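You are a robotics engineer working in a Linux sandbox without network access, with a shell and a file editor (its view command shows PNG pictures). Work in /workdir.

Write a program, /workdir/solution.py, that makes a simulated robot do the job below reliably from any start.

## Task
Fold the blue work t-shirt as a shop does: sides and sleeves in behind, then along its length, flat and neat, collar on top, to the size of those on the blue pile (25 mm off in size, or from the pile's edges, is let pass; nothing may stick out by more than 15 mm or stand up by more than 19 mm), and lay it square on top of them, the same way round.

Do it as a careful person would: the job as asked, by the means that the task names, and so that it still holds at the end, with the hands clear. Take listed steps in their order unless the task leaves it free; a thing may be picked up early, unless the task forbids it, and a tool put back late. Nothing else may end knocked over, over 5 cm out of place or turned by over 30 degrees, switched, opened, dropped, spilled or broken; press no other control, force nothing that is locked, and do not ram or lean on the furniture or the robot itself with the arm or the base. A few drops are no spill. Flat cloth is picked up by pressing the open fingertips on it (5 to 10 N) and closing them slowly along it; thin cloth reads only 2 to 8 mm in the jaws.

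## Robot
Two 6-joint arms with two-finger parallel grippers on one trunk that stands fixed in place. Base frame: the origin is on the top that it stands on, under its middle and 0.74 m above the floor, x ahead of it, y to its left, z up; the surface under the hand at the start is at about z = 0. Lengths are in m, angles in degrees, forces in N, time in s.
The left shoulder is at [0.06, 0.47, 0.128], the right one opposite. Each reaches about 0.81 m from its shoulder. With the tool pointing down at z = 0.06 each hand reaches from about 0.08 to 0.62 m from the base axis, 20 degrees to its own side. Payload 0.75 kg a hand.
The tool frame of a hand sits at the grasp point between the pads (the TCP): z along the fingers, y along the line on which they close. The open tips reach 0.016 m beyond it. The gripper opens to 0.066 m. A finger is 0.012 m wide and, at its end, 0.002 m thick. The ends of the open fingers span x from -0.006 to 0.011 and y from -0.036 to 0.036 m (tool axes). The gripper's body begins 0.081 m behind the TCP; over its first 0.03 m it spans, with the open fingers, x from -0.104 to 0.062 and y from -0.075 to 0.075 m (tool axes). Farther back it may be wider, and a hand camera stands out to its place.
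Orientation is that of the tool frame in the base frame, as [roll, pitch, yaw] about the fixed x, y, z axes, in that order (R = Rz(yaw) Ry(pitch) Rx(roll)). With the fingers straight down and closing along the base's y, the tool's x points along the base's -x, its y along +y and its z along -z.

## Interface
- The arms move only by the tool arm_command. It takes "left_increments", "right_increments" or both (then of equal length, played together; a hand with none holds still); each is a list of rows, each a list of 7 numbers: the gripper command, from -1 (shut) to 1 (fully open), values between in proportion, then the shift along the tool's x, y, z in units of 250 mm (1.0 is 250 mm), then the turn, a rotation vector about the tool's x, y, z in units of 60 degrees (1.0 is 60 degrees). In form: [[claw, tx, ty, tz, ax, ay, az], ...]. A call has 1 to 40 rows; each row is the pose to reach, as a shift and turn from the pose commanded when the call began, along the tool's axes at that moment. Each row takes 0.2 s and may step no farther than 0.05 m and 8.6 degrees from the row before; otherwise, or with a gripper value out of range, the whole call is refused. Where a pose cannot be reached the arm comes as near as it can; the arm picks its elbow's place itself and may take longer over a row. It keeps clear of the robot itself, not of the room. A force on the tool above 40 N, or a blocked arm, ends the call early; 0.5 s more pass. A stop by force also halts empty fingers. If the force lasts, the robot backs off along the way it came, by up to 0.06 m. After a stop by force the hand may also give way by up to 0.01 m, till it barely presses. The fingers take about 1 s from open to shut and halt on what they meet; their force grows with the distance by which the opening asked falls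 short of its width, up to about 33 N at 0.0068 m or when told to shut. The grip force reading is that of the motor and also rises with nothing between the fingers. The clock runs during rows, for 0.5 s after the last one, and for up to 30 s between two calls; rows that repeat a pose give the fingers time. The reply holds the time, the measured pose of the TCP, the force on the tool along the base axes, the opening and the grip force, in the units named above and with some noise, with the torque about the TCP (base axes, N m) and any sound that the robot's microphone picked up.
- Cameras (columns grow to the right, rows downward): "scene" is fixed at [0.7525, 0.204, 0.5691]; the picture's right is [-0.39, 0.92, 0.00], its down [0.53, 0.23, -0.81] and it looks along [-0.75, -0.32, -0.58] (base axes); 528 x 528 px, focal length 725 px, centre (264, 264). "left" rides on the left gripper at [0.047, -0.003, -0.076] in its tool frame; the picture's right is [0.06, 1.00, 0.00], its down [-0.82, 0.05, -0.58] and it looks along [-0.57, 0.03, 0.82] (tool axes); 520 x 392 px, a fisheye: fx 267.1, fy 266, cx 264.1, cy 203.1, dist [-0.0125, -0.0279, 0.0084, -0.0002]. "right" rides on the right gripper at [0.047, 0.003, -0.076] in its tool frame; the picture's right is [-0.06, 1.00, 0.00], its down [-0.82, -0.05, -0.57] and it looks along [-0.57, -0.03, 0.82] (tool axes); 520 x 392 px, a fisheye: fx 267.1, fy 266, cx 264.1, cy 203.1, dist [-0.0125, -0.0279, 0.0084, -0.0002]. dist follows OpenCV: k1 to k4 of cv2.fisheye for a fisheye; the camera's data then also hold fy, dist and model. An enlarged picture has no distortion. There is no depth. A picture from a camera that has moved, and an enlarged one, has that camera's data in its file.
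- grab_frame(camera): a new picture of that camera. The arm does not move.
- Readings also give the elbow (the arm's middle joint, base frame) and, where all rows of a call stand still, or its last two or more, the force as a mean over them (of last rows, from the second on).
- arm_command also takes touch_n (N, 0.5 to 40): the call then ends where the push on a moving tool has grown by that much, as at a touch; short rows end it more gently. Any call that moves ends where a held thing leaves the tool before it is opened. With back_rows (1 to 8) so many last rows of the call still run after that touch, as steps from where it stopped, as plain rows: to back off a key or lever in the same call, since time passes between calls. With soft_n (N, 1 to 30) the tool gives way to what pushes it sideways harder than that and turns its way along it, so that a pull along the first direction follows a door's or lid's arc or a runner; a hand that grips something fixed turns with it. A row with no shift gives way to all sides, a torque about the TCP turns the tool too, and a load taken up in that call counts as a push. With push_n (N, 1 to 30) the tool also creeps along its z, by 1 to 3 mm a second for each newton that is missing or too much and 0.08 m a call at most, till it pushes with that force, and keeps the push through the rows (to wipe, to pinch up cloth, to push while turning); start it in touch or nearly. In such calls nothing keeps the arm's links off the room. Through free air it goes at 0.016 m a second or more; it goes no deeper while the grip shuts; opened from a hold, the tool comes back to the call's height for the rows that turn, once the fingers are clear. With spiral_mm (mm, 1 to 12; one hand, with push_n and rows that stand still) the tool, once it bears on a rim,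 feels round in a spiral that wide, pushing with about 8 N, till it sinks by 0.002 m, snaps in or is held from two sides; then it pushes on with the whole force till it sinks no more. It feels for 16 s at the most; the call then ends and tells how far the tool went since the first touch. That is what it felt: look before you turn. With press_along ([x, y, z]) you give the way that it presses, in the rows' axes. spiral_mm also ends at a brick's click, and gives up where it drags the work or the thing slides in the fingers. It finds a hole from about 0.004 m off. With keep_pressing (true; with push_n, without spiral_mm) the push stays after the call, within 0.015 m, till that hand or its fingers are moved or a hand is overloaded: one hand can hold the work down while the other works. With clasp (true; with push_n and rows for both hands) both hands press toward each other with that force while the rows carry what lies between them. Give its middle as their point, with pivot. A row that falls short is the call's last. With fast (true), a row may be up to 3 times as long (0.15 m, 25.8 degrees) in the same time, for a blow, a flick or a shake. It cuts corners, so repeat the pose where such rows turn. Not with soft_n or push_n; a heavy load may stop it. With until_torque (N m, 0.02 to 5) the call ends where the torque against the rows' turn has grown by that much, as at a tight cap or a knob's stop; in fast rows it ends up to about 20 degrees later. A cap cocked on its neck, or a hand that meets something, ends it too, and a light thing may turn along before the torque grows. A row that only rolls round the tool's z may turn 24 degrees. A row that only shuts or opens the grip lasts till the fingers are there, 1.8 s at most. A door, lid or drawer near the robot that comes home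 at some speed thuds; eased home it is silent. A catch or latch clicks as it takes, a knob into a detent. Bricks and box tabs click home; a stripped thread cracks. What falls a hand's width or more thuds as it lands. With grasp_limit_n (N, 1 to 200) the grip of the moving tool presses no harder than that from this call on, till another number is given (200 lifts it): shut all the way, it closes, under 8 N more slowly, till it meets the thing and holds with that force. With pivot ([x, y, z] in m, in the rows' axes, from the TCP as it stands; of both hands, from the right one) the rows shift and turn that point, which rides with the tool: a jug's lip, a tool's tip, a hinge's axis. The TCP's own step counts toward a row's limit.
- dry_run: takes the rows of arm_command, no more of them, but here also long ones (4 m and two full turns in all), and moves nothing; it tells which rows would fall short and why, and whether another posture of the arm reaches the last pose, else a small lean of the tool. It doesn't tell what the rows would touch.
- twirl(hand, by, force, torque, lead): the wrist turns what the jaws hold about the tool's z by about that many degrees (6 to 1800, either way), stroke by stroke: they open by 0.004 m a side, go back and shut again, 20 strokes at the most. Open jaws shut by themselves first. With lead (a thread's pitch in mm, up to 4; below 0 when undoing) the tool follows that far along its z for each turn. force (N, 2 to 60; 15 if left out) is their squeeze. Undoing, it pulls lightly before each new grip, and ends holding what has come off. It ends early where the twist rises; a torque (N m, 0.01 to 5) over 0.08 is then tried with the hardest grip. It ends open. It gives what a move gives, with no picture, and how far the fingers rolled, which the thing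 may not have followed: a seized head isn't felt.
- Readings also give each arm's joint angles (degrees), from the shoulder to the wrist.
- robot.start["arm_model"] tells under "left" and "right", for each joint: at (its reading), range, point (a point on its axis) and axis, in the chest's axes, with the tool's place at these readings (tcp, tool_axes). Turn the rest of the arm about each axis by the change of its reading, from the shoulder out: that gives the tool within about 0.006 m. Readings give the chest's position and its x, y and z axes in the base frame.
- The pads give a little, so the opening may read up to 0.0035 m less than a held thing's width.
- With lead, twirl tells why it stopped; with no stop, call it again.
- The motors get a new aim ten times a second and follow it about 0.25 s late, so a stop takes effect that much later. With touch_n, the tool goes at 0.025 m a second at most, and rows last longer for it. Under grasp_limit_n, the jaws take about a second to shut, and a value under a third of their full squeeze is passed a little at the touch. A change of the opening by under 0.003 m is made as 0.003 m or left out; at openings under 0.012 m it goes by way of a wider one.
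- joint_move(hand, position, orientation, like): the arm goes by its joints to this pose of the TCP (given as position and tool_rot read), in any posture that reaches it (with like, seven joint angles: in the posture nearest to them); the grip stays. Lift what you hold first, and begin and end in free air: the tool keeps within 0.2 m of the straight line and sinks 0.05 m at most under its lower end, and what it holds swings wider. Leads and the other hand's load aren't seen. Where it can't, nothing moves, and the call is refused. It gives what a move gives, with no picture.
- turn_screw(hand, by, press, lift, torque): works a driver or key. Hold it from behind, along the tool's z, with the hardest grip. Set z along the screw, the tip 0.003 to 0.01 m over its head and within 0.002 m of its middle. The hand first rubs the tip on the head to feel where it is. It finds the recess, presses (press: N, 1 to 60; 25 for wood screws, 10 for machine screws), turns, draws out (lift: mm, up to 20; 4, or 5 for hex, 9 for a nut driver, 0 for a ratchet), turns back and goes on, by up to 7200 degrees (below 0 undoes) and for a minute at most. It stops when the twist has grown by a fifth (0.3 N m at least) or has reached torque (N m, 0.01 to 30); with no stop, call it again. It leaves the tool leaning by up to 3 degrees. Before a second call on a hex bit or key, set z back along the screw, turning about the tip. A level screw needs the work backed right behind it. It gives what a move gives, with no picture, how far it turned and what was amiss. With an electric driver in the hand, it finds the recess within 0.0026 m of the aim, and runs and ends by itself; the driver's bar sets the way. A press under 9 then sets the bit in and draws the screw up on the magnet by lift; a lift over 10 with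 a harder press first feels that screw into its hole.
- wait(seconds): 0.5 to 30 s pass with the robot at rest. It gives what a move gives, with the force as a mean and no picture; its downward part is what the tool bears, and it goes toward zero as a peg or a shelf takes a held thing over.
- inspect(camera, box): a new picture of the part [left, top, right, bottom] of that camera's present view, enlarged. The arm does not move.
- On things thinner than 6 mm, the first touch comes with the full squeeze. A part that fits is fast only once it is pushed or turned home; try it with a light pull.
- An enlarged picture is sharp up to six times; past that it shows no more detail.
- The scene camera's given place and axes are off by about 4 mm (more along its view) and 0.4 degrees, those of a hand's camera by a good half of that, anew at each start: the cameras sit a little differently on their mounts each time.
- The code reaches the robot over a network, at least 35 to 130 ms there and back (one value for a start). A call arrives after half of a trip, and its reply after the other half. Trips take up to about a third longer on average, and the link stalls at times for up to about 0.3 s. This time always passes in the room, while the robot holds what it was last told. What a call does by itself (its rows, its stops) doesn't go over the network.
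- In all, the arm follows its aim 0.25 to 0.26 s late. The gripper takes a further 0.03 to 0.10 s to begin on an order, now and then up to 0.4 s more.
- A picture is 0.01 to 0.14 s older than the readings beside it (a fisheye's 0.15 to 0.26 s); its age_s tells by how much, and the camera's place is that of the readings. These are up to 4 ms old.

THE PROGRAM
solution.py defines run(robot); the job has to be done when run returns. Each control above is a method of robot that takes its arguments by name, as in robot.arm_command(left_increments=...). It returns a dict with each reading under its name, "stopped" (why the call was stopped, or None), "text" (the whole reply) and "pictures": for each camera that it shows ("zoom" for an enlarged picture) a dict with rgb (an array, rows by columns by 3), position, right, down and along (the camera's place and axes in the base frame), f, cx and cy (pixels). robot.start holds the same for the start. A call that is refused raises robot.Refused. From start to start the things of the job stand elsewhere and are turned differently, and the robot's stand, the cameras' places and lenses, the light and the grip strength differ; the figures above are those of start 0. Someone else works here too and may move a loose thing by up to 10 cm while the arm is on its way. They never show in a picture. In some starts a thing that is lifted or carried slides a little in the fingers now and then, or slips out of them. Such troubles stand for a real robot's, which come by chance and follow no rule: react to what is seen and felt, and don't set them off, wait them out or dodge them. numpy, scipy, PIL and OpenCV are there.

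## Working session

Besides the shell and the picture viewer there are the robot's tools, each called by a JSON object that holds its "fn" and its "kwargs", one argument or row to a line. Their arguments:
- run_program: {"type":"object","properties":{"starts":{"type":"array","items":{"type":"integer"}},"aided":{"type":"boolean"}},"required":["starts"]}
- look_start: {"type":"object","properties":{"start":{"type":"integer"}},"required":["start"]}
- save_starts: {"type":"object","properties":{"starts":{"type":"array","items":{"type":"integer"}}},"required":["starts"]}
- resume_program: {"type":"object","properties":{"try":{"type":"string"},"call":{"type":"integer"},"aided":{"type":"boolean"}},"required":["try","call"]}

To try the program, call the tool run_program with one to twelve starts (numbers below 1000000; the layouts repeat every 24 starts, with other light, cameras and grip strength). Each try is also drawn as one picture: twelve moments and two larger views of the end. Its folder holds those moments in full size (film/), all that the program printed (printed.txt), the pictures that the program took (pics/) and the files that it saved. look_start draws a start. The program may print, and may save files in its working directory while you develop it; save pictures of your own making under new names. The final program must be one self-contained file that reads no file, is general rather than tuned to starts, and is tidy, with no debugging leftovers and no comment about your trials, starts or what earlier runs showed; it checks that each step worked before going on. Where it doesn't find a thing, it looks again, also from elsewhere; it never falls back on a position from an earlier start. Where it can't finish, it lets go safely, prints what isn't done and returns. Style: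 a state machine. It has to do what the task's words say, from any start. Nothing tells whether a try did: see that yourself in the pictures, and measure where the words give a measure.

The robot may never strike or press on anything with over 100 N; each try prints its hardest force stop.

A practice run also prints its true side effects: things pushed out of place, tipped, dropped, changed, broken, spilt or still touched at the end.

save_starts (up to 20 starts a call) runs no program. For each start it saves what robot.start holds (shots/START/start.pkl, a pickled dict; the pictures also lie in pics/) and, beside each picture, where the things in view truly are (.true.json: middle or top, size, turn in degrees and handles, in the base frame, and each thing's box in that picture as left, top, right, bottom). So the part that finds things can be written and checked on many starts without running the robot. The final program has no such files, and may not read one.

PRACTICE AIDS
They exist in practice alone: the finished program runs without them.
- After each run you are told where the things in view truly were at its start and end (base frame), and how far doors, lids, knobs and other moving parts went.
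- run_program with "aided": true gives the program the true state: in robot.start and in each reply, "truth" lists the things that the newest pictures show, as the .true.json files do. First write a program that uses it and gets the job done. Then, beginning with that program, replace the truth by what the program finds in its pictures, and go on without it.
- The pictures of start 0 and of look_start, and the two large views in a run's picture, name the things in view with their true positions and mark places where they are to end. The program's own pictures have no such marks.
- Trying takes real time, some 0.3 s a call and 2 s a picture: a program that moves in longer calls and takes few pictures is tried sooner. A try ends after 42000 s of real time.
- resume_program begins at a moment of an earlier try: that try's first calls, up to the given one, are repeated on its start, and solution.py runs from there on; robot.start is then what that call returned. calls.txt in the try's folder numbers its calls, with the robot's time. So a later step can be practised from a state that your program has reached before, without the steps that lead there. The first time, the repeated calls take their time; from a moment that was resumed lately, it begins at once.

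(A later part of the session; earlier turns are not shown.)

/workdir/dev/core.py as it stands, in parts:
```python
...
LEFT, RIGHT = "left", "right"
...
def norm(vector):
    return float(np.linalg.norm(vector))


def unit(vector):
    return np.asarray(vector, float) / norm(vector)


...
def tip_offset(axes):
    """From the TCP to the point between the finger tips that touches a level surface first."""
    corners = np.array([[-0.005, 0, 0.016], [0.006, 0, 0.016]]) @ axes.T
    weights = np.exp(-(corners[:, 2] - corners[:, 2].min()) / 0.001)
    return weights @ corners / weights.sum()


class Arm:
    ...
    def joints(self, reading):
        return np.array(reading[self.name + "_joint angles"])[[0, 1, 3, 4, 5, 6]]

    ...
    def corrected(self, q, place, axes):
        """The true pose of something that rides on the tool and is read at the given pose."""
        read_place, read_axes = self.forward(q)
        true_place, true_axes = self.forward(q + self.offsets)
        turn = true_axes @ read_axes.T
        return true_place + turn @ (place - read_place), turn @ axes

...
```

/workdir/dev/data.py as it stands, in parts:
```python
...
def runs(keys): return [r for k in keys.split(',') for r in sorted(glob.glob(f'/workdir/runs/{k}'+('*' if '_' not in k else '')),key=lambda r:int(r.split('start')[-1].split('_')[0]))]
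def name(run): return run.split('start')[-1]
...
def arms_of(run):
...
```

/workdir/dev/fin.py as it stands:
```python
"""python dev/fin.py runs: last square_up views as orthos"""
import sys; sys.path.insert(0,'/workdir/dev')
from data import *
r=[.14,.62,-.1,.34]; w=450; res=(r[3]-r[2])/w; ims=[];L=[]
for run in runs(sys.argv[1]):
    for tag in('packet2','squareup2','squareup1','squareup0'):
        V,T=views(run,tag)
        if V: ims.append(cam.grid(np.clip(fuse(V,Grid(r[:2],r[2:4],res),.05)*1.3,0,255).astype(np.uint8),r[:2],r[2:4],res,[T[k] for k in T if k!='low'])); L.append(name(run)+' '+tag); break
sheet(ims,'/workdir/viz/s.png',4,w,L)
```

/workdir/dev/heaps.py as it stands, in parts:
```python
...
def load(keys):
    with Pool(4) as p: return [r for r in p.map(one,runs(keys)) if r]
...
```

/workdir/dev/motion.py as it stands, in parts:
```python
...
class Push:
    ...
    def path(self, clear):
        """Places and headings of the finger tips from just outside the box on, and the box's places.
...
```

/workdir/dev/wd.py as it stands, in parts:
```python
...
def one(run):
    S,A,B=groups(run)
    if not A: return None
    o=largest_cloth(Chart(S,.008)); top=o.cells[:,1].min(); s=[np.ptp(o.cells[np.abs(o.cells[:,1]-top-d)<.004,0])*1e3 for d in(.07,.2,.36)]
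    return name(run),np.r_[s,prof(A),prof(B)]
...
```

{"fn": "run_program", "kwargs": {
  "starts": [768,769,770,771,772,773,774,775,776,777,778,779],
  "aided": true
}}

```text
start 768: the program ran to its end; ended at 309 s after 180 calls; force stops 0; side effects: none; picture: runs/053_start768/film.png
truly, at the start (base frame, m): blue work t-shirt middle [0.36, -0.041, 0.021], its own corners (two of the hem, then the upper outer ends) [[0.582, 0.14, 0.012], [0.514, -0.009, 0.002], [0.292, -0.217, 0.008], [0.379, 0.031, 0.035]], the middle of its top edge [0.323, -0.238, 0.002], 23% lying open; folded blue work t-shirt middle [0.388, 0.42, 0.029], turned 89.0 degrees; folded blue work t-shirt middle [0.372, 0.419, 0.009], turned 86.0 degrees
truly, at the end (base frame, m): blue work t-shirt middle [0.398, 0.434, 0.05], its own corners (two of the hem, then the upper outer ends) [[0.258, 0.361, 0.048], [0.26, 0.463, 0.046], [0.297, 0.451, 0.048], [0.297, 0.444, 0.054]], the middle of its top edge [0.221, 0.444, 0.041], 28% lying open; folded blue work t-shirt middle [0.39, 0.43, 0.029], turned 88.0 degrees; folded blue work t-shirt middle [0.374, 0.431, 0.009], turned 87.0 degrees
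The shirt measures 369 x 303 mm; its edges lie up to 13 mm and its print 14 mm from the pile's.
Done.

start 769: the program ran to its end; ended at 350 s after 206 calls; force stops 0; side effects: none; picture: runs/053_start769/film.png
truly, at the start (base frame, m): blue work t-shirt middle [0.394, -0.159, 0.021], its own corners (two of the hem, then the upper outer ends) [[0.595, 0.046, 0.012], [0.543, -0.11, 0.002], [0.345, -0.341, 0.008], [0.405, -0.085, 0.035]], the middle of its top edge [0.379, -0.359, 0.002], 23% lying open
truly, at the end (base frame, m): blue work t-shirt middle [0.394, 0.464, 0.052], its own corners (two of the hem, then the upper outer ends) [[0.237, 0.39, 0.045], [0.249, 0.48, 0.046], [0.32, 0.465, 0.056], [0.298, 0.425, 0.058]], the middle of its top edge [0.221, 0.473, 0.041], 28% lying open; folded blue work t-shirt middle [0.375, 0.457, 0.029], turned 91.0 degrees; folded blue work t-shirt middle [0.358, 0.453, 0.009], turned 91.0 degrees
The shirt measures 374 x 291 mm; its edges lie up to 8 mm and its print 7 mm from the pile's.
Done.

start 770: the program ran to its end; ended at 302 s after 187 calls; force stops 0; side effects: none; picture: runs/053_start770/film.png
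truly, at the start (base frame, m): blue work t-shirt middle [0.35, -0.206, 0.021], its own corners (two of the hem, then the upper outer ends) [[0.51, 0.032, 0.012], [0.488, -0.131, 0.002], [0.335, -0.394, 0.008], [0.347, -0.131, 0.035]], the middle of its top edge [0.371, -0.405, 0.002], 23% lying open; folded blue work t-shirt middle [0.347, 0.246, 0.029], turned 102.0 degrees; folded blue work t-shirt middle [0.334, 0.234, 0.009], turned 100.0 degrees
truly, at the end (base frame, m): blue work t-shirt middle [0.351, 0.25, 0.05], its own corners (two of the hem, then the upper outer ends) [[0.219, 0.17, 0.047], [0.208, 0.27, 0.045], [0.246, 0.25, 0.046], [0.251, 0.231, 0.055]], the middle of its top edge [0.172, 0.239, 0.041], 29% lying open; folded blue work t-shirt middle [0.348, 0.249, 0.029], turned 96.0 degrees; folded blue work t-shirt middle [0.336, 0.242, 0.009], turned 95.0 degrees
The shirt measures 370 x 298 mm; its edges lie up to 9 mm and its print 17 mm from the pile's.
Done.

start 771: the program ran to its end; ended at 318 s after 185 calls; force stops 0; side effects: none; picture: runs/053_start771/film.png
truly, at the start (base frame, m): blue work t-shirt middle [0.333, -0.264, 0.021], its own corners (two of the hem, then the upper outer ends) [[0.562, -0.092, 0.012], [0.488, -0.238, 0.002], [0.258, -0.437, 0.008], [0.354, -0.193, 0.035]], the middle of its top edge [0.288, -0.46, 0.002], 23% lying open; folded blue work t-shirt middle [0.358, 0.295, 0.029], turned 103.0 degrees; folded blue work t-shirt middle [0.345, 0.283, 0.009], turned 100.0 degrees
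truly, at the end (base frame, m): blue work t-shirt middle [0.368, 0.3, 0.05], its own corners (two of the hem, then the upper outer ends) [[0.223, 0.244, 0.045], [0.221, 0.353, 0.046], [0.271, 0.34, 0.049], [0.261, 0.302, 0.06]], the middle of its top edge [0.194, 0.276, 0.041], 29% lying open; folded blue work t-shirt middle [0.36, 0.295, 0.029], turned 93.0 degrees; folded blue work t-shirt middle [0.348, 0.294, 0.009], turned 92.0 degrees
The shirt measures 372 x 293 mm; its edges lie up to 10 mm and its print 13 mm from the pile's.
Done.

start 772: the program ran to its end; ended at 329 s after 186 calls; force stops 0; side effects: crew pile was pushed out of place; picture: runs/053_start772/film.png
truly, at the start (base frame, m): blue work t-shirt middle [0.377, 0.007, 0.021], its own corners (two of the hem, then the upper outer ends) [[0.539, 0.243, 0.012], [0.515, 0.081, 0.002], [0.361, -0.181, 0.008], [0.374, 0.081, 0.035]], the middle of its top edge [0.396, -0.193, 0.002], 23% lying open; folded blue work t-shirt middle [0.386, 0.565, 0.029], turned 96.0 degrees; folded blue work t-shirt middle [0.372, 0.553, 0.009], turned 93.0 degrees
truly, at the end (base frame, m): blue work t-shirt middle [0.392, 0.562, 0.051], its own corners (two of the hem, then the upper outer ends) [[0.258, 0.498, 0.045], [0.261, 0.602, 0.045], [0.301, 0.591, 0.055], [0.29, 0.586, 0.059]], the middle of its top edge [0.211, 0.578, 0.041], 29% lying open; folded blue work t-shirt middle [0.381, 0.554, 0.029], turned 89.0 degrees; folded blue work t-shirt middle [0.368, 0.502, 0.009], turned 90.0 degrees
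The shirt measures 374 x 302 mm; its edges lie up to 9 mm and its print 16 mm from the pile's.
Done.

start 773: the program ran to its end; ended at 333 s after 188 calls; force stops 0; side effects: none; picture: runs/053_start773/film.png
truly, at the start (base frame, m): blue work t-shirt middle [0.324, -0.014, 0.021], its own corners (two of the hem, then the upper outer ends) [[0.427, 0.254, 0.012], [0.442, 0.091, 0.002], [0.353, -0.2, 0.008], [0.305, 0.058, 0.035]], the middle of its top edge [0.39, -0.203, 0.002], 23% lying open; folded blue work t-shirt middle [0.376, 0.601, 0.029], turned 97.0 degrees; folded blue work t-shirt middle [0.361, 0.587, 0.009], turned 94.0 degrees
truly, at the end (base frame, m): blue work t-shirt middle [0.38, 0.588, 0.05], its own corners (two of the hem, then the upper outer ends) [[0.247, 0.503, 0.044], [0.245, 0.603, 0.046], [0.278, 0.595, 0.056], [0.3, 0.612, 0.06]], the middle of its top edge [0.199, 0.595, 0.041], 29% lying open; folded blue work t-shirt middle [0.36, 0.584, 0.029], turned 90.0 degrees; folded blue work t-shirt middle [0.346, 0.581, 0.009], turned 90.0 degrees
The shirt measures 378 x 307 mm; its edges lie up to 6 mm and its print 12 mm from the pile's.
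Done.

start 774: the program ran to its end; ended at 322 s after 184 calls; force stops 0; side effects: none; picture: runs/053_start774/film.png
truly, at the start (base frame, m): blue work t-shirt middle [0.307, -0.012, 0.021], its own corners (two of the hem, then the upper outer ends) [[0.547, 0.145, 0.012], [0.464, 0.004, 0.002], [0.221, -0.179, 0.008], [0.333, 0.058, 0.035]], the middle of its top edge [0.249, -0.204, 0.002], 23% lying open; folded blue work t-shirt middle [0.371, 0.451, 0.029], turned 98.0 degrees; folded blue work t-shirt middle [0.357, 0.436, 0.009], turned 96.0 degrees
truly, at the end (base frame, m): blue work t-shirt middle [0.387, 0.463, 0.049], its own corners (two of the hem, then the upper outer ends) [[0.229, 0.352, 0.044], [0.221, 0.504, 0.046], [0.307, 0.461, 0.045], [0.31, 0.476, 0.054]], the middle of its top edge [0.22, 0.464, 0.043], 28% lying open; folded blue work t-shirt middle [0.367, 0.46, 0.029], turned 90.0 degrees; folded blue work t-shirt middle [0.354, 0.457, 0.009], turned 90.0 degrees
The shirt measures 366 x 306 mm; its edges lie up to 17 mm and its print 10 mm from the pile's.
Done.

start 775: the program ran to its end; ended at 324 s after 187 calls; force stops 0; side effects: none; picture: runs/053_start775/film.png
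truly, at the start (base frame, m): blue work t-shirt middle [0.324, -0.201, 0.021], its own corners (two of the hem, then the upper outer ends) [[0.496, 0.028, 0.012], [0.466, -0.133, 0.002], [0.3, -0.389, 0.008], [0.325, -0.127, 0.035]], the middle of its top edge [0.335, -0.402, 0.002], 23% lying open; folded blue work t-shirt middle [0.292, 0.234, 0.029], turned 81.0 degrees; folded blue work t-shirt middle [0.276, 0.234, 0.009], turned 79.0 degrees
truly, at the end (base frame, m): blue work t-shirt middle [0.328, 0.219, 0.051], its own corners (two of the hem, then the upper outer ends) [[0.164, 0.134, 0.046], [0.181, 0.233, 0.048], [0.245, 0.248, 0.053], [0.241, 0.197, 0.056]], the middle of its top edge [0.157, 0.217, 0.041], 26% lying open; folded blue work t-shirt middle [0.315, 0.204, 0.029], turned 97.0 degrees; folded blue work t-shirt middle [0.284, 0.203, 0.009], turned 93.0 degrees
The shirt measures 387 x 287 mm; its edges lie up to 27 mm and its print 0 mm from the pile's.
Not done: getting the shirt square on the pile

start 776: the program ran to its end; ended at 304 s after 180 calls; force stops 0; side effects: none; picture: runs/053_start776/film.png
truly, at the start (base frame, m): blue work t-shirt middle [0.356, -0.064, 0.021], its own corners (two of the hem, then the upper outer ends) [[0.577, 0.119, 0.012], [0.51, -0.031, 0.002], [0.29, -0.241, 0.008], [0.374, 0.008, 0.035]], the middle of its top edge [0.321, -0.262, 0.002], 23% lying open; folded blue work t-shirt middle [0.407, 0.389, 0.029], turned 87.0 degrees; folded blue work t-shirt middle [0.391, 0.389, 0.009], turned 85.0 degrees
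truly, at the end (base frame, m): blue work t-shirt middle [0.43, 0.404, 0.05], its own corners (two of the hem, then the upper outer ends) [[0.28, 0.361, 0.049], [0.275, 0.469, 0.045], [0.352, 0.398, 0.044], [0.363, 0.379, 0.048]], the middle of its top edge [0.258, 0.417, 0.041], 28% lying open; folded blue work t-shirt middle [0.415, 0.4, 0.029], turned 86.0 degrees; folded blue work t-shirt middle [0.396, 0.396, 0.009], turned 86.0 degrees
The shirt measures 362 x 303 mm; its edges lie up to 9 mm and its print 2 mm from the pile's.
Done.

start 777: the program ran to its end; ended at 319 s after 186 calls; force stops 0; side effects: none; picture: runs/053_start777/film.png
truly, at the start (base frame, m): blue work t-shirt middle [0.347, 0.067, 0.021], its own corners (two of the hem, then the upper outer ends) [[0.515, 0.299, 0.012], [0.487, 0.137, 0.002], [0.326, -0.121, 0.008], [0.346, 0.141, 0.035]], the middle of its top edge [0.361, -0.133, 0.002], 23% lying open
truly, at the end (base frame, m): blue work t-shirt middle [0.384, 0.551, 0.049], its own corners (two of the hem, then the upper outer ends) [[0.244, 0.468, 0.045], [0.241, 0.587, 0.046], [0.294, 0.527, 0.044], [0.284, 0.574, 0.052]], the middle of its top edge [0.208, 0.552, 0.041], 29% lying open; folded blue work t-shirt middle [0.376, 0.541, 0.029], turned 92.0 degrees; folded blue work t-shirt middle [0.355, 0.539, 0.009], turned 92.0 degrees
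The shirt measures 375 x 305 mm; its edges lie up to 12 mm and its print 14 mm from the pile's.
Done.

start 778: the program ran to its end; ended at 316 s after 183 calls; force stops 0; side effects: none; picture: runs/053_start778/film.png
truly, at the start (base frame, m): blue work t-shirt middle [0.288, 0.009, 0.021], its own corners (two of the hem, then the upper outer ends) [[0.459, 0.239, 0.012], [0.43, 0.078, 0.002], [0.264, -0.178, 0.008], [0.289, 0.084, 0.035]], the middle of its top edge [0.3, -0.191, 0.002], 23% lying open; folded blue work t-shirt middle [0.379, 0.45, 0.029], turned 91.0 degrees; folded blue work t-shirt middle [0.362, 0.444, 0.009], turned 89.0 degrees
truly, at the end (base frame, m): blue work t-shirt middle [0.386, 0.453, 0.051], its own corners (two of the hem, then the upper outer ends) [[0.242, 0.415, 0.046], [0.246, 0.506, 0.048], [0.28, 0.475, 0.045], [0.301, 0.434, 0.057]], the middle of its top edge [0.213, 0.466, 0.046], 29% lying open; folded blue work t-shirt middle [0.375, 0.453, 0.029], turned 88.0 degrees; folded blue work t-shirt middle [0.36, 0.456, 0.009], turned 88.0 degrees
The shirt measures 374 x 294 mm; its edges lie up to 4 mm and its print 11 mm from the pile's.
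Done.

start 779: the program ran to its end; ended at 309 s after 180 calls; force stops 0; side effects: none; picture: runs/053_start779/film.png
truly, at the start (base frame, m): blue work t-shirt middle [0.317, -0.177, 0.021], its own corners (two of the hem, then the upper outer ends) [[0.507, 0.038, 0.012], [0.463, -0.121, 0.002], [0.277, -0.361, 0.008], [0.323, -0.103, 0.035]], the middle of its top edge [0.311, -0.378, 0.002], 23% lying open; folded blue work t-shirt middle [0.368, 0.313, 0.029], turned 71.0 degrees; folded blue work t-shirt middle [0.354, 0.304, 0.009], turned 69.0 degrees
truly, at the end (base frame, m): blue work t-shirt middle [0.397, 0.311, 0.05], its own corners (two of the hem, then the upper outer ends) [[0.224, 0.245, 0.041], [0.253, 0.366, 0.055], [0.309, 0.32, 0.044], [0.315, 0.323, 0.055]], the middle of its top edge [0.232, 0.331, 0.041], 27% lying open; folded blue work t-shirt middle [0.38, 0.311, 0.029], turned 83.0 degrees; folded blue work t-shirt middle [0.358, 0.323, 0.009], turned 83.0 degrees
The shirt measures 374 x 301 mm; its edges lie up to 12 mm and its print 6 mm from the pile's.
Done.
```

```bash
cd /workdir; python dev/wd.py 053 2>/dev/null; for s in 768 769 770 771 772 773 774 775 776 777 778 779; do echo -n "$s "; grep -E 'REL final' runs/053_start$s/log.txt | cut -c14-260; done; sed -n '/## return_pile/,$p' runs/053_start772/log.txt | cut -c1-170; cat dev/pz.py dev/slabs.py
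```

```text
        strip sh mid fold | laid fold . . shoulder len | final
  768  L0  264 256 260 | 262 268 281 305 371 | 262 267 279 306 370
  769  L1  270 266 268 | 273 275 283 299 379 | 272 276 281 295 377
  770  L2  252 248 260 | 264 275 287 300 370 | 262 277 290 302 371
  771  L3  266 260 270 | 267 273 283 293 372 | 267 273 283 295 372
  772  L4  270 262 262 | 267 279 286 305 384 | 267 276 287 303 381
  773  L5  254 252 260 | 266 268 278 294 387 | 265 270 282 302 382
  774  L6  276 266 268 | 281 284 298 307 370 | 281 285 300 307 368
  775  L7  266 260 268 | 274 272 272 282 392 | 274 268 275 288 390
  776  L8  266 266 270 | 275 277 291 304 366 | 272 277 289 302 364
  777  L9  258 256 266 | 273 281 289 300 381 | 274 280 294 305 375
  778 L10  264 258 262 | 272 276 284 298 375 | 272 273 283 296 377
  779 L11  264 258 258 | 262 272 284 301 375 | 265 272 284 302 376
 mean      264 259 264 | 270 275 285 299 377 | 269 275 286 300 375
   sd        7   5   4 |   6   5   6   7   8 |   5   5   7   5   7
768 slab [0.37, 0.114, 0.029] 90.0 low [0.353, 0.124, 0.009] 89.0 N (-169,5) M (8,3) own (-129,-76) (-132,26) (-94,16) (-94,9) quad (169,-123) (157,133) (-161,153) (-142,-146) top 0.072
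769 slab [0.373, 0.109, 0.029] 92.0 low [0.356, 0.115, 0.009] 90.0 N (-152,19) M (19,5) own (-139,-64) (-125,24) (-54,8) (-78,-31) quad (165,-132) (165,133) (-144,143) (-121,-146) top 0.075
770 slab [0.355, 0.11, 0.029] 89.0 low [0.341, 0.119, 0.009] 88.0 N (-175,5) M (3,0) own (-134,-67) (-136,32) (-101,9) (-97,-9) quad (166,-126) (163,125) (-167,139) (-152,-152) top 0.07
771 slab [0.364, 0.118, 0.029] 91.0 low [0.351, 0.126, 0.009] 90.0 N (-168,-11) M (7,3) own (-140,-44) (-136,64) (-88,48) (-99,11) quad (164,-127) (161,139) (-158,142) (-138,-162) top 0.073
772 slab [0.376, 0.116, 0.029] 92.0 low [0.362, 0.125, 0.009] 90.0 N (-170,19) M (10,4) own (-123,-59) (-120,43) (-80,33) (-92,28) quad (165,-126) (169,130) (-143,159) (-149,-144) top 0.07
773 slab [0.363, 0.115, 0.029] 92.0 low [0.348, 0.125, 0.009] 89.0 N (-160,11) M (20,2) own (-113,-81) (-114,19) (-81,10) (-60,27) quad (177,-135) (182,125) (-143,157) (-155,-115) top 0.076
774 slab [0.375, 0.107, 0.029] 93.0 low [0.361, 0.114, 0.009] 91.0 N (-147,4) M (19,2) own (-139,-106) (-145,44) (-60,0) (-57,16) quad (172,-129) (173,138) (-134,154) (-124,-156) top 0.07
775 slab [0.37, 0.117, 0.029] 90.0 low [0.331, 0.143, 0.009] 82.0 N (-155,31) M (16,11) own (-157,-52) (-129,44) (-63,52) (-73,0) quad (180,128) (-135,156) (-151,-111) (150,-135) top 0.071
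776 slab [0.383, 0.113, 0.029] 94.0 low [0.369, 0.118, 0.009] 92.0 N (-159,5) M (13,4) own (-132,-49) (-145,58) (-64,-7) (-51,-26) quad (168,-129) (172,135) (-139,152) (-142,-141) top 0.068
777 slab [0.384, 0.109, 0.029] 93.0 low [0.364, 0.113, 0.009] 93.0 N (-166,14) M (8,8) own (-133,-70) (-133,49) (-82,-12) (-91,33) quad (170,-121) (169,142) (-148,166) (-142,-140) top 0.066
778 slab [0.36, 0.106, 0.029] 90.0 low [0.345, 0.114, 0.009] 89.0 N (-160,6) M (11,0) own (-131,-44) (-129,48) (-94,18) (-73,-21) quad (172,-131) (173,122) (-156,148) (-144,-147) top 0.071
779 slab [0.37, 0.12, 0.029] 96.0 low [0.349, 0.119, 0.009] 95.0 N (-148,1) M (18,0) own (-146,-85) (-131,38) (-70,0) (-65,2) quad (171,-127) (169,126) (-146,141) (-125,-156) top 0.07
## return_pile
## push [0.374 0.12 ] 1.322 [0.386 0.42 ] 1.131
[170 t=297.0 real=4568] push L[0.328 0.417 0.317] F[ 7 -1  4] w0.0659 
[171 t=300.6 real=4571] push R[ 0.365 -0.076  0.06 ] F[1 2 4] w0.0659 
[172 t=304.6 real=4634] push R[0.382 0.143 0.029] F[ -8 -12   6] w0.0659 
[173 t=306.5 real=4637] push R[0.382 0.102 0.153] F[ 0  2 -6] w0.0659 
## plan [0.381 0.3  ] 2.166
[174 t=308.0 real=4639] plan L[0.464 0.417 0.305] F[-11   0  -8] w0.0659 
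[176 t=311.5 real=4643] plan L[0.466 0.295 0.306] F[-13   6  -9] w0.0659 R[ 0.323 -0.419  0.318] F[-3  0 -6] w0.0659 
## push [0.391 0.301] 2.114 [0.381 0.568] 1.131
[178 t=316.5 real=4647] push L[0.394 0.105 0.05 ] F[ 4 -6  1] w0.0659 
[179 t=321.7 real=4729] push L[0.374 0.403 0.037] F[  5 -12  13] w0.0659 
[180 t=323.5 real=4741] push L[0.376 0.363 0.167] F[ 0  0 -4] w0.0659 
## plan [0.381 0.568] 2.036
[181 t=325.6 real=4743] plan L[0.405 0.601 0.306] F[-8 -3 -8] w0.0659 
[183 t=327.1 real=4745] plan L[0.412 0.481 0.304] F[11  0  6] w0.0659 
## end
   truth end own [[0.258, 0.498, 0.045], [0.261, 0.602, 0.045], [0.301, 0.591, 0.055], [0.29, 0.586, 0.059]] N [0.211, 0.578, 0.041] open 0.29 top 0.07 corners [[0.551, 0
   REL end slab [0.381, 0.554, 0.029] 89.0 low [0.368, 0.502, 0.009] 90.0 N (-170,21) M (10,8) own (-122,-58) (-120,45) (-80,35) (-91,30) quad (167,135) (-144,161) (-147,
[186 t=329.2 real=4748] end L[0.329 0.418 0.317] F[ 7 -1  5] w0.0659 R[ 0.323 -0.419  0.318] F[-3  0 -6] w0.0659 
"""tip heights at the end of pushes vs slab shear"""
import sys,re; sys.path.insert(0,'/workdir/dev')
from data import *
for run in runs(sys.argv[1]):
    H=pickle.load(open(run+'/hist.pkl','rb')); arms=arms_of(run)
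    def tip(q,h):
        a=arms[h]; p,A=a.corrected(a.joints(q),np.array(q[h+'_position']),Rotation.from_euler('xyz',q[h+'_tool_rot'],degrees=True).as_matrix()); return p+tip_offset(A),A
    S=[]
    for f in sorted(glob.glob(run+'/p*.pkl')):
        if os.path.basename(f).split('_')[1] in('plan','end','packet0','patted','fetchpile','pickup'):
            p=pickle.load(open(f,'rb')); T={('top' if t['centre'][2]>.02 else 'low'):t for t in p['truth'] or [] if 'folded' in t['name']}
            if len(T)==2: S.append((p['n'],(T['top']['centre'][1]-T['low']['centre'][1])*1e3))
    out=[]
    for (n0,t0,q0),(n,t,q) in zip(H,H[1:]):
        if t!='push': continue
        for h in HANDS:
            a,b=tip(q0,h)[0],tip(q,h)[0]
            if a[2]<.06 and b[2]<.04 and norm(a-b)>.03:
                bef=[s for k,s in S if k<n][-1:]; aft=[s for k,s in S if k>n][:1]
                out.append('%s%+.2f>%.2f z%.0f r%.0f F%d sh%s>%s'%(h[0].upper(),a[1],b[1],b[2]*1e3,tip(q,h)[1][2,1]*35,q[h+'_wrist_force'][2],*['%.0f'%x[0] if x else '?' for x in(bef,aft)]))
    print(name(run),' | '.join(out))
"""python dev/slabs.py runs : slab positions over time"""
import sys; sys.path.insert(0,'/workdir/dev')
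from data import *
for run in runs(sys.argv[1]):
    out=[];last=None
    for f in sorted(glob.glob(run+'/p*_scene.pkl')):
        tag=os.path.basename(f).split('_')[1]
        if tag not in('spread','foldsides','takefold','hang3','mid','down','laid','patted','packet0'): continue
        p=pickle.load(open(f,'rb')); T={('top' if t['centre'][2]>.02 else 'low'):t for t in p['truth'] or [] if 'folded' in t['name']}
        if len(T)<2: continue
        v=np.r_[T['top']['centre'][:2],T['low']['centre'][:2]]*1e3
        if last is None: out.append('%s %s'%(tag,v.round()))
        elif abs(v-last).max()>1.5: out.append('%s d%s'%(tag,(v-last).round()))
        last=v
    print(name(run),int(name(run))%24,*out)
```

```bash
cd /workdir && sed -i "s/for tag in('packet2'/for tag in('checkfold','packet2'/" dev/fin.py && python dev/fin.py 053
```

```text
(no output)
```

View /workdir/viz/s.png

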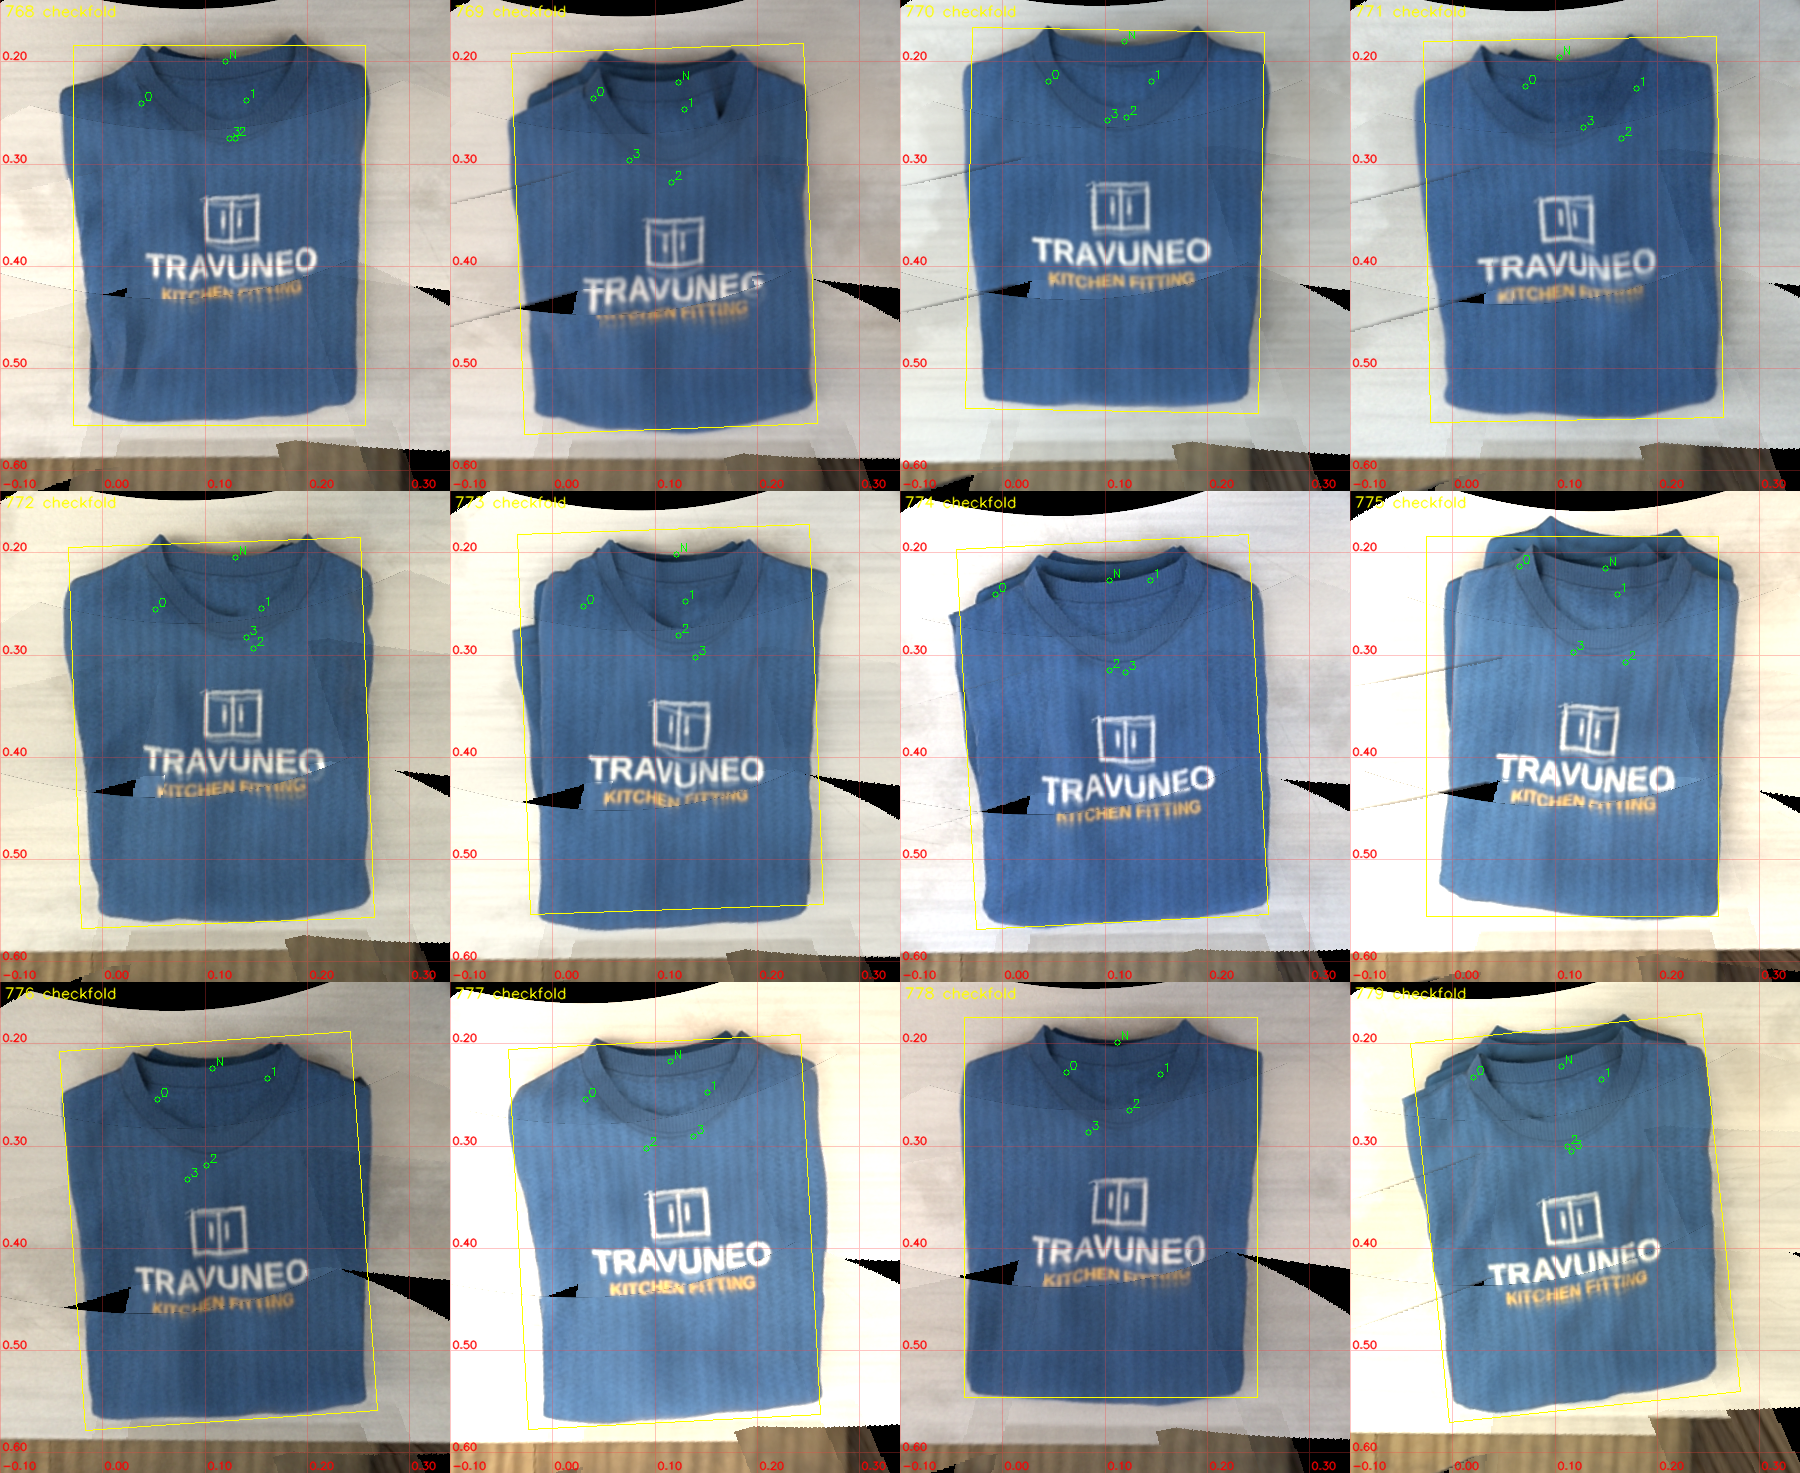

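```bash
cd /workdir && python dev/pz.py 051,053; sed -n '/## pile/,/## take_corner/p' runs/053_start775/log.txt | cut -c1-170; cat > /tmp/b.py <<'E'
import sys; sys.path.insert(0,'/workdir/dev')
from data import *
for run in runs(sys.argv[1]):
    last=None
    for f in sorted(glob.glob(run+'/p*.pkl')):
        p=pickle.load(open(f,'rb')); T={('top' if t['centre'][2]>.02 else 'low'):t for t in p['truth'] or [] if 'folded' in t['name']}
        if len(T)==2:
            v=(T['top']['centre'][:2],T['top']['yaw'],T['low']['centre'][:2],T['low']['yaw'])
            if v!=last: print(name(run),p['n'],os.path.basename(f),v,np.subtract(v[0],v[2]))
            last=v
E
python /tmp/b.py 053_start775,053_start772,051_start751; grep -E "REL|## packet" runs/053_start773/log.txt | cut -c1-260
```

```text
740 L+0.64>0.31 z8 r-0 F0 sh1>-9 | L+0.33>0.27 z12 r-0 F9 sh-9>-6 | R-0.07>0.15 z12 r0 F2 sh-6>7 | L+0.10>0.32 z12 r0 F0 sh7>9
741 L+0.73>0.40 z10 r-0 F-1 sh15>-8 | L+0.42>0.27 z10 r-0 F1 sh-8>-6 | R-0.08>0.15 z4 r0 F2 sh-6>-10 | L+0.11>0.40 z8 r1 F-3 sh-10>-8
742 L+0.71>0.38 z18 r-0 F2 sh4>-6 | L+0.40>0.27 z11 r-1 F3 sh-6>-7 | R-0.08>0.14 z9 r0 F4 sh-7>5 | L+0.09>0.39 z7 r1 F-3 sh5>6
743 
744 L+0.59>0.27 z12 r-0 F1 sh1>-9 | R-0.07>0.15 z15 r-0 F5 sh-9>7 | L+0.11>0.28 z13 r0 F2 sh7>6
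745 L+0.62>0.29 z9 r-1 F0 sh2>-5 | L+0.32>0.26 z11 r-0 F2 sh-5>-7 | R-0.08>0.15 z10 r0 F4 sh-7>4 | L+0.09>0.30 z15 r0 F2 sh4>8
746 L+0.43>0.27 z12 r-0 F1 sh12>-9 | R-0.07>0.11 z9 r1 F2 sh-9>4
747 L+0.47>0.26 z6 r-0 F0 sh12>-7 | R-0.08>0.15 z11 r0 F4 sh-7>11
748 L+0.74>0.42 z9 r-1 F0 sh12>-11 | L+0.44>0.27 z9 r-0 F1 sh-11>-9 | R-0.07>0.15 z11 r0 F4 sh-9>3 | L+0.10>0.41 z14 r0 F7 sh3>2
749 L+0.78>0.45 z10 r-0 F0 sh14>-8 | L+0.47>0.27 z10 r-0 F1 sh-8>-8 | R-0.08>0.15 z11 r0 F4 sh-8>3 | L+0.09>0.43 z15 r-0 F9 sh3>2
750 L+0.62>0.30 z12 r-0 F2 sh15>-8 | L+0.32>0.27 z12 r-0 F5 sh-8>-8 | R-0.07>0.15 z10 r0 F3 sh-8>7 | L+0.13>0.31 z13 r0 F2 sh7>8
751 L+0.41>0.26 z15 r0 F9 sh0>-8 | R-0.06>0.12 z17 r-0 F3 sh-8>18 | L+0.46>0.37 z12 r-0 F1 sh18>13 | R+0.03>0.12 z14 r0 F3 sh13>12 | L+0.46>0.39 z12 r-0 F0 sh12>10
768 L+0.59>0.27 z11 r-0 F1 sh1>-10 | R-0.07>0.15 z12 r0 F5 sh-10>-3 | L+0.11>0.28 z11 r1 F-1 sh-3>-1
769 L+0.62>0.30 z12 r-0 F0 sh2>-8 | L+0.31>0.27 z8 r-0 F1 sh-8>-6 | R-0.08>0.15 z9 r0 F4 sh-6>4 | L+0.10>0.31 z11 r0 F0 sh4>4
770 L+0.43>0.26 z8 r-0 F0 sh12>-9 | R-0.08>0.11 z13 r0 F4 sh-9>7
771 L+0.47>0.27 z12 r-0 F2 sh12>-8 | R-0.07>0.15 z7 r0 F2 sh-8>1
772 L+0.74>0.42 z11 r-1 F0 sh12>-10 | L+0.44>0.27 z9 r-0 F3 sh-10>-9 | R-0.07>0.15 z12 r0 F5 sh-9>5 | L+0.11>0.41 z22 r-0 F13 sh5>52
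773 L+0.78>0.46 z10 r-0 F-3 sh14>-8 | L+0.48>0.27 z10 r-0 F1 sh-8>-10 | R-0.08>0.15 z11 r0 F2 sh-10>3 | L+0.10>0.44 z12 r0 F6 sh3>3
774 L+0.63>0.30 z10 r-1 F0 sh15>-9 | L+0.32>0.27 z11 r-0 F2 sh-9>-7 | R-0.08>0.15 z9 r0 F3 sh-7>3 | L+0.11>0.32 z11 r0 F0 sh3>3
775 L+0.40>0.27 z16 r0 F9 sh-6>-26 | R-0.06>0.11 z10 r1 F3 sh-26>9 | L+0.45>0.37 z9 r-0 F0 sh9>1
776 L+0.56>0.26 z9 r-0 F0 sh0>-5 | R-0.08>0.15 z14 r0 F4 sh-5>4 | L+0.11>0.24 z9 r1 F-1 sh4>4
777 L+0.72>0.39 z12 r-0 F0 sh6>-6 | L+0.41>0.27 z15 r0 F7 sh-6>-2 | R-0.08>0.15 z10 r0 F3 sh-4>2 | L+0.11>0.40 z8 r1 F-2 sh2>2
778 L+0.62>0.30 z10 r-1 F0 sh6>-8 | L+0.32>0.26 z10 r-1 F1 sh-8>-8 | R-0.08>0.14 z6 r0 F3 sh-8>0 | L+0.09>0.30 z9 r1 F-3 sh0>-3
779 L+0.50>0.26 z9 r-0 F1 sh9>0 | R-0.07>0.17 z8 r0 F2 sh1>-12
## pile {'centre': [0.297, 0.239], 'heading': -7.719, 'length': 0.344, 'width': 0.274} -0.814
## advance_pile
[31 t=48.9 real=128] advancepile L[0.065 0.192 0.058] F[-1  0  3] w0.0661 
[32 t=51.5 real=132] advancepile L[0.179 0.175 0.037] F[-3  5  4] w0.0661 
[33 t=53.2 real=134] advancepile L[0.143 0.182 0.174] F[-1 -2 -4] w0.0661 
## plan [0.355 0.239] -1.274
[34 t=55.8 real=136] plan L[0.457 0.297 0.31 ] F[-10   4  -8] w0.0661 
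## advance_pile
## pick_up
   truth pickup own [[0.496, 0.028, 0.012], [0.466, -0.133, 0.002], [0.3, -0.389, 0.008], [0.325, -0.127, 0.035]] N [0.335, -0.402, 0.002] open 0.23 top 0.081 corners [[0
[37 t=59.3 real=145] pickup L[ 0.443 -0.115  0.044] F[1 0 3] w0.0459 R[ 0.475 -0.416  0.047] F[2 0 3] w0.0459 
[38 t=60.4 real=168] pickup L[ 0.447 -0.121  0.023] F[-6 10  8] w0.0459 R[ 0.472 -0.419  0.017] F[1 1 7] w0.0459 
[39 t=66.0 real=334] pickup L[ 0.445 -0.125  0.024] F[-2  0  8] w0.0045 R[ 0.473 -0.424  0.017] F[-1 -2  7] w0.0070 
[40 t=67.5 real=376] pickup L[ 0.41  -0.116  0.141] F[ 3 -3 -5] w0.0042 R[ 0.441 -0.418  0.158] F[ 0  0 -6] w0.0062 
[41 t=70.5 real=457] pickup L[0.343 0.237 0.068] F[ 7 -7 -1] w0.0042 R[ 0.345 -0.243  0.294] F[-5 -4 -6] w0.0062 
[42 t=71.8 real=491] pickup L[0.344 0.239 0.068] F[ 1 -2 -2] w0.0403 
[43 t=72.9 real=515] pickup L[0.341 0.268 0.152] F[ 1 -1 -4] w0.0403 
## rested
## fetch_pile
[44 t=74.5 real=551] fetchpile L[0.4   0.232 0.313] F[-9  6 -8] w0.0661 
[46 t=76.2 real=588] fetchpile L[0.458 0.352 0.313] F[-3  1 -1] w0.0661 
## push [0.383 0.234] 2.496 [0.375 0.122] 0
[48 t=79.0 real=653] push L[0.405 0.398 0.064] F[ 0 -1  3] w0.0661 
[49 t=82.3 real=760] push L[0.401 0.266 0.041] F[-6 10 10] w0.0661 R[ 0.349 -0.35   0.291] F[9 3 4] w0.0062 
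[50 t=83.9 real=809] push L[0.394 0.29  0.177] F[ 1 -1 -5] w0.0661 
## plan [0.375 0.122] -0.368
[51 t=85.5 real=850] plan L[0.459 0.294 0.31 ] F[-11   5  -8] w0.0661 
[53 t=87.7 real=906] plan L[0.274 0.113 0.313] F[-6  9 -8] w0.0661 
[55 t=89.1 real=938] plan L[0.214 0.054 0.313] F[-5 11 -9] w0.0661 
## take_corner
775 2 p001_survey_left.pkl ([0.292, 0.234], 81.0, [0.276, 0.234], 79.0) [0.016 0.   ]
775 35 p021_plan_left.pkl ([0.377, 0.23], 91.0, [0.336, 0.236], 83.0) [ 0.041 -0.006]
775 52 p025_plan_left.pkl ([0.37, 0.117], 91.0, [0.331, 0.143], 82.0) [ 0.039 -0.026]
775 70 p030_up_left.pkl ([0.37, 0.117], 90.0, [0.331, 0.143], 82.0) [ 0.039 -0.026]
775 177 p058_plan_left.pkl ([0.327, 0.233], 105.0, [0.295, 0.224], 98.0) [0.032 0.009]
775 184 p060_plan_left.pkl ([0.315, 0.204], 97.0, [0.284, 0.203], 93.0) [0.031 0.001]
772 2 p001_survey_left.pkl ([0.386, 0.565], 96.0, [0.372, 0.553], 93.0) [0.014 0.012]
772 47 p024_plan_left.pkl ([0.377, 0.261], 90.0, [0.362, 0.271], 89.0) [ 0.015 -0.01 ]
772 54 p026_plan_left.pkl ([0.376, 0.116], 92.0, [0.362, 0.125], 90.0) [ 0.014 -0.009]
772 175 p057_plan_left.pkl ([0.388, 0.298], 90.0, [0.375, 0.293], 90.0) [0.013 0.005]
772 182 p059_plan_left.pkl ([0.381, 0.554], 89.0, [0.368, 0.502], 90.0) [0.013 0.052]
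751 2 p001_survey_left.pkl ([0.292, 0.234], 81.0, [0.276, 0.234], 79.0) [0.016 0.   ]
751 35 p021_plan_left.pkl ([0.373, 0.237], 87.0, [0.353, 0.237], 84.0) [0.02 0.  ]
751 52 p025_plan_left.pkl ([0.375, 0.111], 93.0, [0.357, 0.119], 91.0) [ 0.018 -0.008]
751 167 p058_plan_left.pkl ([0.341, 0.254], 98.0, [0.329, 0.236], 96.0) [0.012 0.018]
751 174 p060_plan_left.pkl ([0.335, 0.211], 97.0, [0.324, 0.198], 96.0) [0.011 0.013]
751 181 p062_plan_left.pkl ([0.322, 0.247], 100.0, [0.311, 0.235], 99.0) [0.011 0.012]
751 188 p064_plan_left.pkl ([0.317, 0.222], 97.0, [0.306, 0.212], 95.0) [0.011 0.01 ]
   REL laid slab [0.363, 0.115, 0.029] 92.0 low [0.348, 0.125, 0.009] 89.0 N (-173,-1) M (12,0) own (-116,-79) (-116,18) (-92,6) (-74,22) quad (170,-131) (175,122) (-165,142) (-164,-115) top 0.081
## packet {'pile': [0.379, 0.119], 'size': [0.384, 0.298], 'off_size': 0.003, 'off_edges': 0.013, 'off_print': 0.029, 'shift': [-0.021, -0.007]}
   REL packet0 slab [0.363, 0.115, 0.029] 92.0 low [0.348, 0.125, 0.009] 89.0 N (-176,2) M (11,0) own (-117,-81) (-117,18) (-93,6) (-74,22) quad (169,-134) (175,123) (-164,148) (-165,-117) top 0.078
## packet {'pile': [0.379, 0.119], 'size': [0.378, 0.31], 'off_size': 0.012, 'off_edges': 0.006, 'off_print': 0.009, 'shift': [-0.0, 0.0]}
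   REL packet1 slab [0.363, 0.115, 0.029] 92.0 low [0.348, 0.125, 0.009] 89.0 N (-159,11) M (20,2) own (-113,-81) (-114,19) (-84,9) (-60,26) quad (176,-136) (182,124) (-142,157) (-155,-114) top 0.078
   REL rolls slab [0.363, 0.115, 0.029] 92.0 low [0.348, 0.125, 0.009] 89.0 N (-159,11) M (20,2) own (-113,-81) (-114,19) (-84,9) (-61,26) quad (177,-135) (182,125) (-142,157) (-155,-115) top 0.079
   REL final slab [0.363, 0.115, 0.029] 92.0 low [0.348, 0.125, 0.009] 89.0 N (-160,11) M (20,2) own (-113,-81) (-114,19) (-81,10) (-60,27) quad (177,-135) (182,125) (-143,157) (-155,-115) top 0.076
   REL end slab [0.36, 0.584, 0.029] 90.0 low [0.346, 0.581, 0.009] 90.0 N (-160,11) M (20,4) own (-112,-80) (-114,19) (-81,11) (-60,28) quad (179,-130) (182,129) (-145,157) (-153,-115) top 0.076
```

```bash
cd /workdir && cat > dev/rg.py <<'E'
import sys,re; sys.path.insert(0,'/workdir/dev')
from wd import *
def feat(run):
    r=one(run)
    if not r: return None
    C=[l.split() for l in open(run+'/calls.txt')]; lat=np.mean([float(b[1])-float(a[1]) for a,b in zip(C,C[1:]) if b[3]=='grab_frame' and float(b[1])-float(a[1])<.5])
    d=dict(start=int(r[0]),batch=int(run.split('/')[-1][:3]),sh=r[1][6],fold=r[1][3],strip=r[1][2],stripsh=r[1][0],lat=lat*1e3)
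    if os.path.exists(run+'/hist.pkl'):
        H=pickle.load(open(run+'/hist.pkl','rb')); arms=arms_of(run)
        def tip(q,h):
            a=arms[h]; p,A=a.corrected(a.joints(q),np.array(q[h+'_position']),Rotation.from_euler('xyz',q[h+'_tool_rot'],degrees=True).as_matrix()); return p+tip_offset(A),A
        S=[q for n,t,q in H if t=='strip']; hang=[q for n,t,q in H if t=='layonpile'][-1]; mid=[q for n,t,q in H if t=='hang3'][-1]
        def geo(q):
            (a,A),(b,B)=tip(q,LEFT),tip(q,RIGHT); u=unit(b-a)
            return norm(a-b)*1e3,np.degrees(np.arcsin(A[:,2]@u)-np.arcsin(B[:,2]@u)),np.degrees(np.arcsin(A[:,1]@u)+np.arcsin(B[:,1]@u))
        g0,g1,g2=geo(S[-2]),geo(hang),geo(mid)
        d.update(sep=g0[0],taut=g1[0]-g0[0],tautm=g2[0]-g0[0],lean=g0[1],twist=g1[1]-g0[1],twistm=g2[1]-g0[1],toe0=g0[2],toe=g1[2],toem=g2[2],wl=S[-1]['left_gripper_width']*1e3,wr=S[-1]['right_gripper_width']*1e3,grip=hang['left_gripper_force'],regrip=any(t=='lifted' for n,t,q in H))
    return d
if __name__=='__main__':
    cv2.setNumThreads(1)
    with Pool(8) as p: D=[d for d in p.map(feat,runs(sys.argv[1])) if d]
    pickle.dump(D,open('/tmp/D.pk','wb'))
    for b in sorted({d['batch'] for d in D}):
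        E=[d for d in D if d['batch']==b]; print(b,{k:round(float(np.mean([d[k] for d in E])),1) for k in E[0]},'r(lat)=%.2f'%np.corrcoef([d['lat'] for d in E],[d['sh'] for d in E])[0,1])
    E=[d for d in D if 'sep' in d]; y=np.array([d['sh'] for d in E])
    for k in E[0]:
        x=np.array([d[k] for d in E],float); print('%8s mean %6.1f sd %5.1f r %5.2f slope %5.2f'%(k,x.mean(),x.std(),np.corrcoef(x,y)[0,1],np.polyfit(x,y,1)[0]))
E
python dev/rg.py 040,044,051,052,053 2>/dev/null; sed "s/if t!='push'/if t!='advancepile'/; s/\['centre'\]\[1\]/['centre'][0]/g; s/a\[1\],b\[1\]/a[0],b[0]/; s/in('plan'/in('survey','plan'/" dev/pz.py > /tmp/pz2.py; python /tmp/pz2.py 044,051,053 | grep '>'
```

```text
40 {'start': 718.7, 'batch': 40.0, 'sh': 303.0, 'fold': 262.0, 'strip': 264.8, 'stripsh': 259.3, 'lat': 75.8} r(lat)=0.07
44 {'start': 733.5, 'batch': 44.0, 'sh': 291.9, 'fold': 268.7, 'strip': 262.5, 'stripsh': 260.3, 'lat': 90.1, 'sep': 127.4, 'taut': 4.4, 'tautm': 5.3, 'lean': 50.6, 'twist': 15.5, 'twistm': 16.3, 'toe0': 0.3, 'toe': -0.6, 'toem': 0.7, 'wl': 6.3, 'wr': 6.4, 'grip': 19.0, 'regrip': 0.0} r(lat)=0.01
51 {'start': 745.7, 'batch': 51.0, 'sh': 292.5, 'fold': 268.3, 'strip': 264.4, 'stripsh': 259.6, 'lat': 96.7, 'sep': 127.6, 'taut': 3.9, 'tautm': 4.4, 'lean': 50.8, 'twist': 15.3, 'twistm': 16.3, 'toe0': 0.3, 'toe': -0.3, 'toem': 0.9, 'wl': 6.3, 'wr': 6.3, 'grip': 19.3, 'regrip': 0.1} r(lat)=-0.29
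52 {'start': 761.5, 'batch': 52.0, 'sh': 299.4, 'fold': 270.1, 'strip': 263.8, 'stripsh': 263.0, 'lat': 98.6} r(lat)=0.20
53 {'start': 773.5, 'batch': 53.0, 'sh': 299.2, 'fold': 269.6, 'strip': 264.3, 'stripsh': 264.2, 'lat': 101.9, 'sep': 128.0, 'taut': 3.8, 'tautm': 5.1, 'lean': 50.7, 'twist': 15.3, 'twistm': 16.1, 'toe0': 0.4, 'toe': -0.6, 'toem': 0.7, 'wl': 6.3, 'wr': 6.7, 'grip': 20.2, 'regrip': 0.0} r(lat)=-0.73
   start mean  751.1 sd  17.3 r  0.46 slope  0.18
   batch mean   49.3 sd   3.9 r  0.37 slope  0.63
      sh mean  294.6 sd   6.6 r  1.00 slope  1.00
    fold mean  268.9 sd   5.4 r -0.15 slope -0.19
   strip mean  263.7 sd   5.8 r -0.09 slope -0.10
 stripsh mean  261.4 sd   7.0 r  0.29 slope  0.28
     lat mean   96.2 sd  28.0 r -0.21 slope -0.05
     sep mean  127.7 sd   1.5 r  0.22 slope  0.97
    taut mean    4.0 sd   2.2 r  0.01 slope  0.02
   tautm mean    5.0 sd   2.1 r  0.12 slope  0.38
    lean mean   50.7 sd   0.2 r -0.10 slope -3.16
   twist mean   15.4 sd   0.4 r  0.03 slope  0.49
  twistm mean   16.2 sd   0.4 r -0.09 slope -1.65
    toe0 mean    0.3 sd   0.3 r  0.39 slope  8.85
     toe mean   -0.5 sd   0.4 r  0.19 slope  3.08
    toem mean    0.8 sd   0.4 r  0.15 slope  2.57
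      wl mean    6.3 sd   0.6 r -0.08 slope -0.93
      wr mean    6.5 sd   0.7 r  0.24 slope  2.32
    grip mean   19.5 sd   7.4 r  0.08 slope  0.07
  regrip mean    0.0 sd   0.2 r  0.09 slope  3.55
734 L+0.11>0.18 z17 r-0 F3 sh17>19
743 L+0.11>0.18 z17 r1 F2 sh16>22
751 L+0.07>0.18 z16 r-0 F6 sh16>20
775 L+0.07>0.18 z18 r0 F4 sh16>41
```

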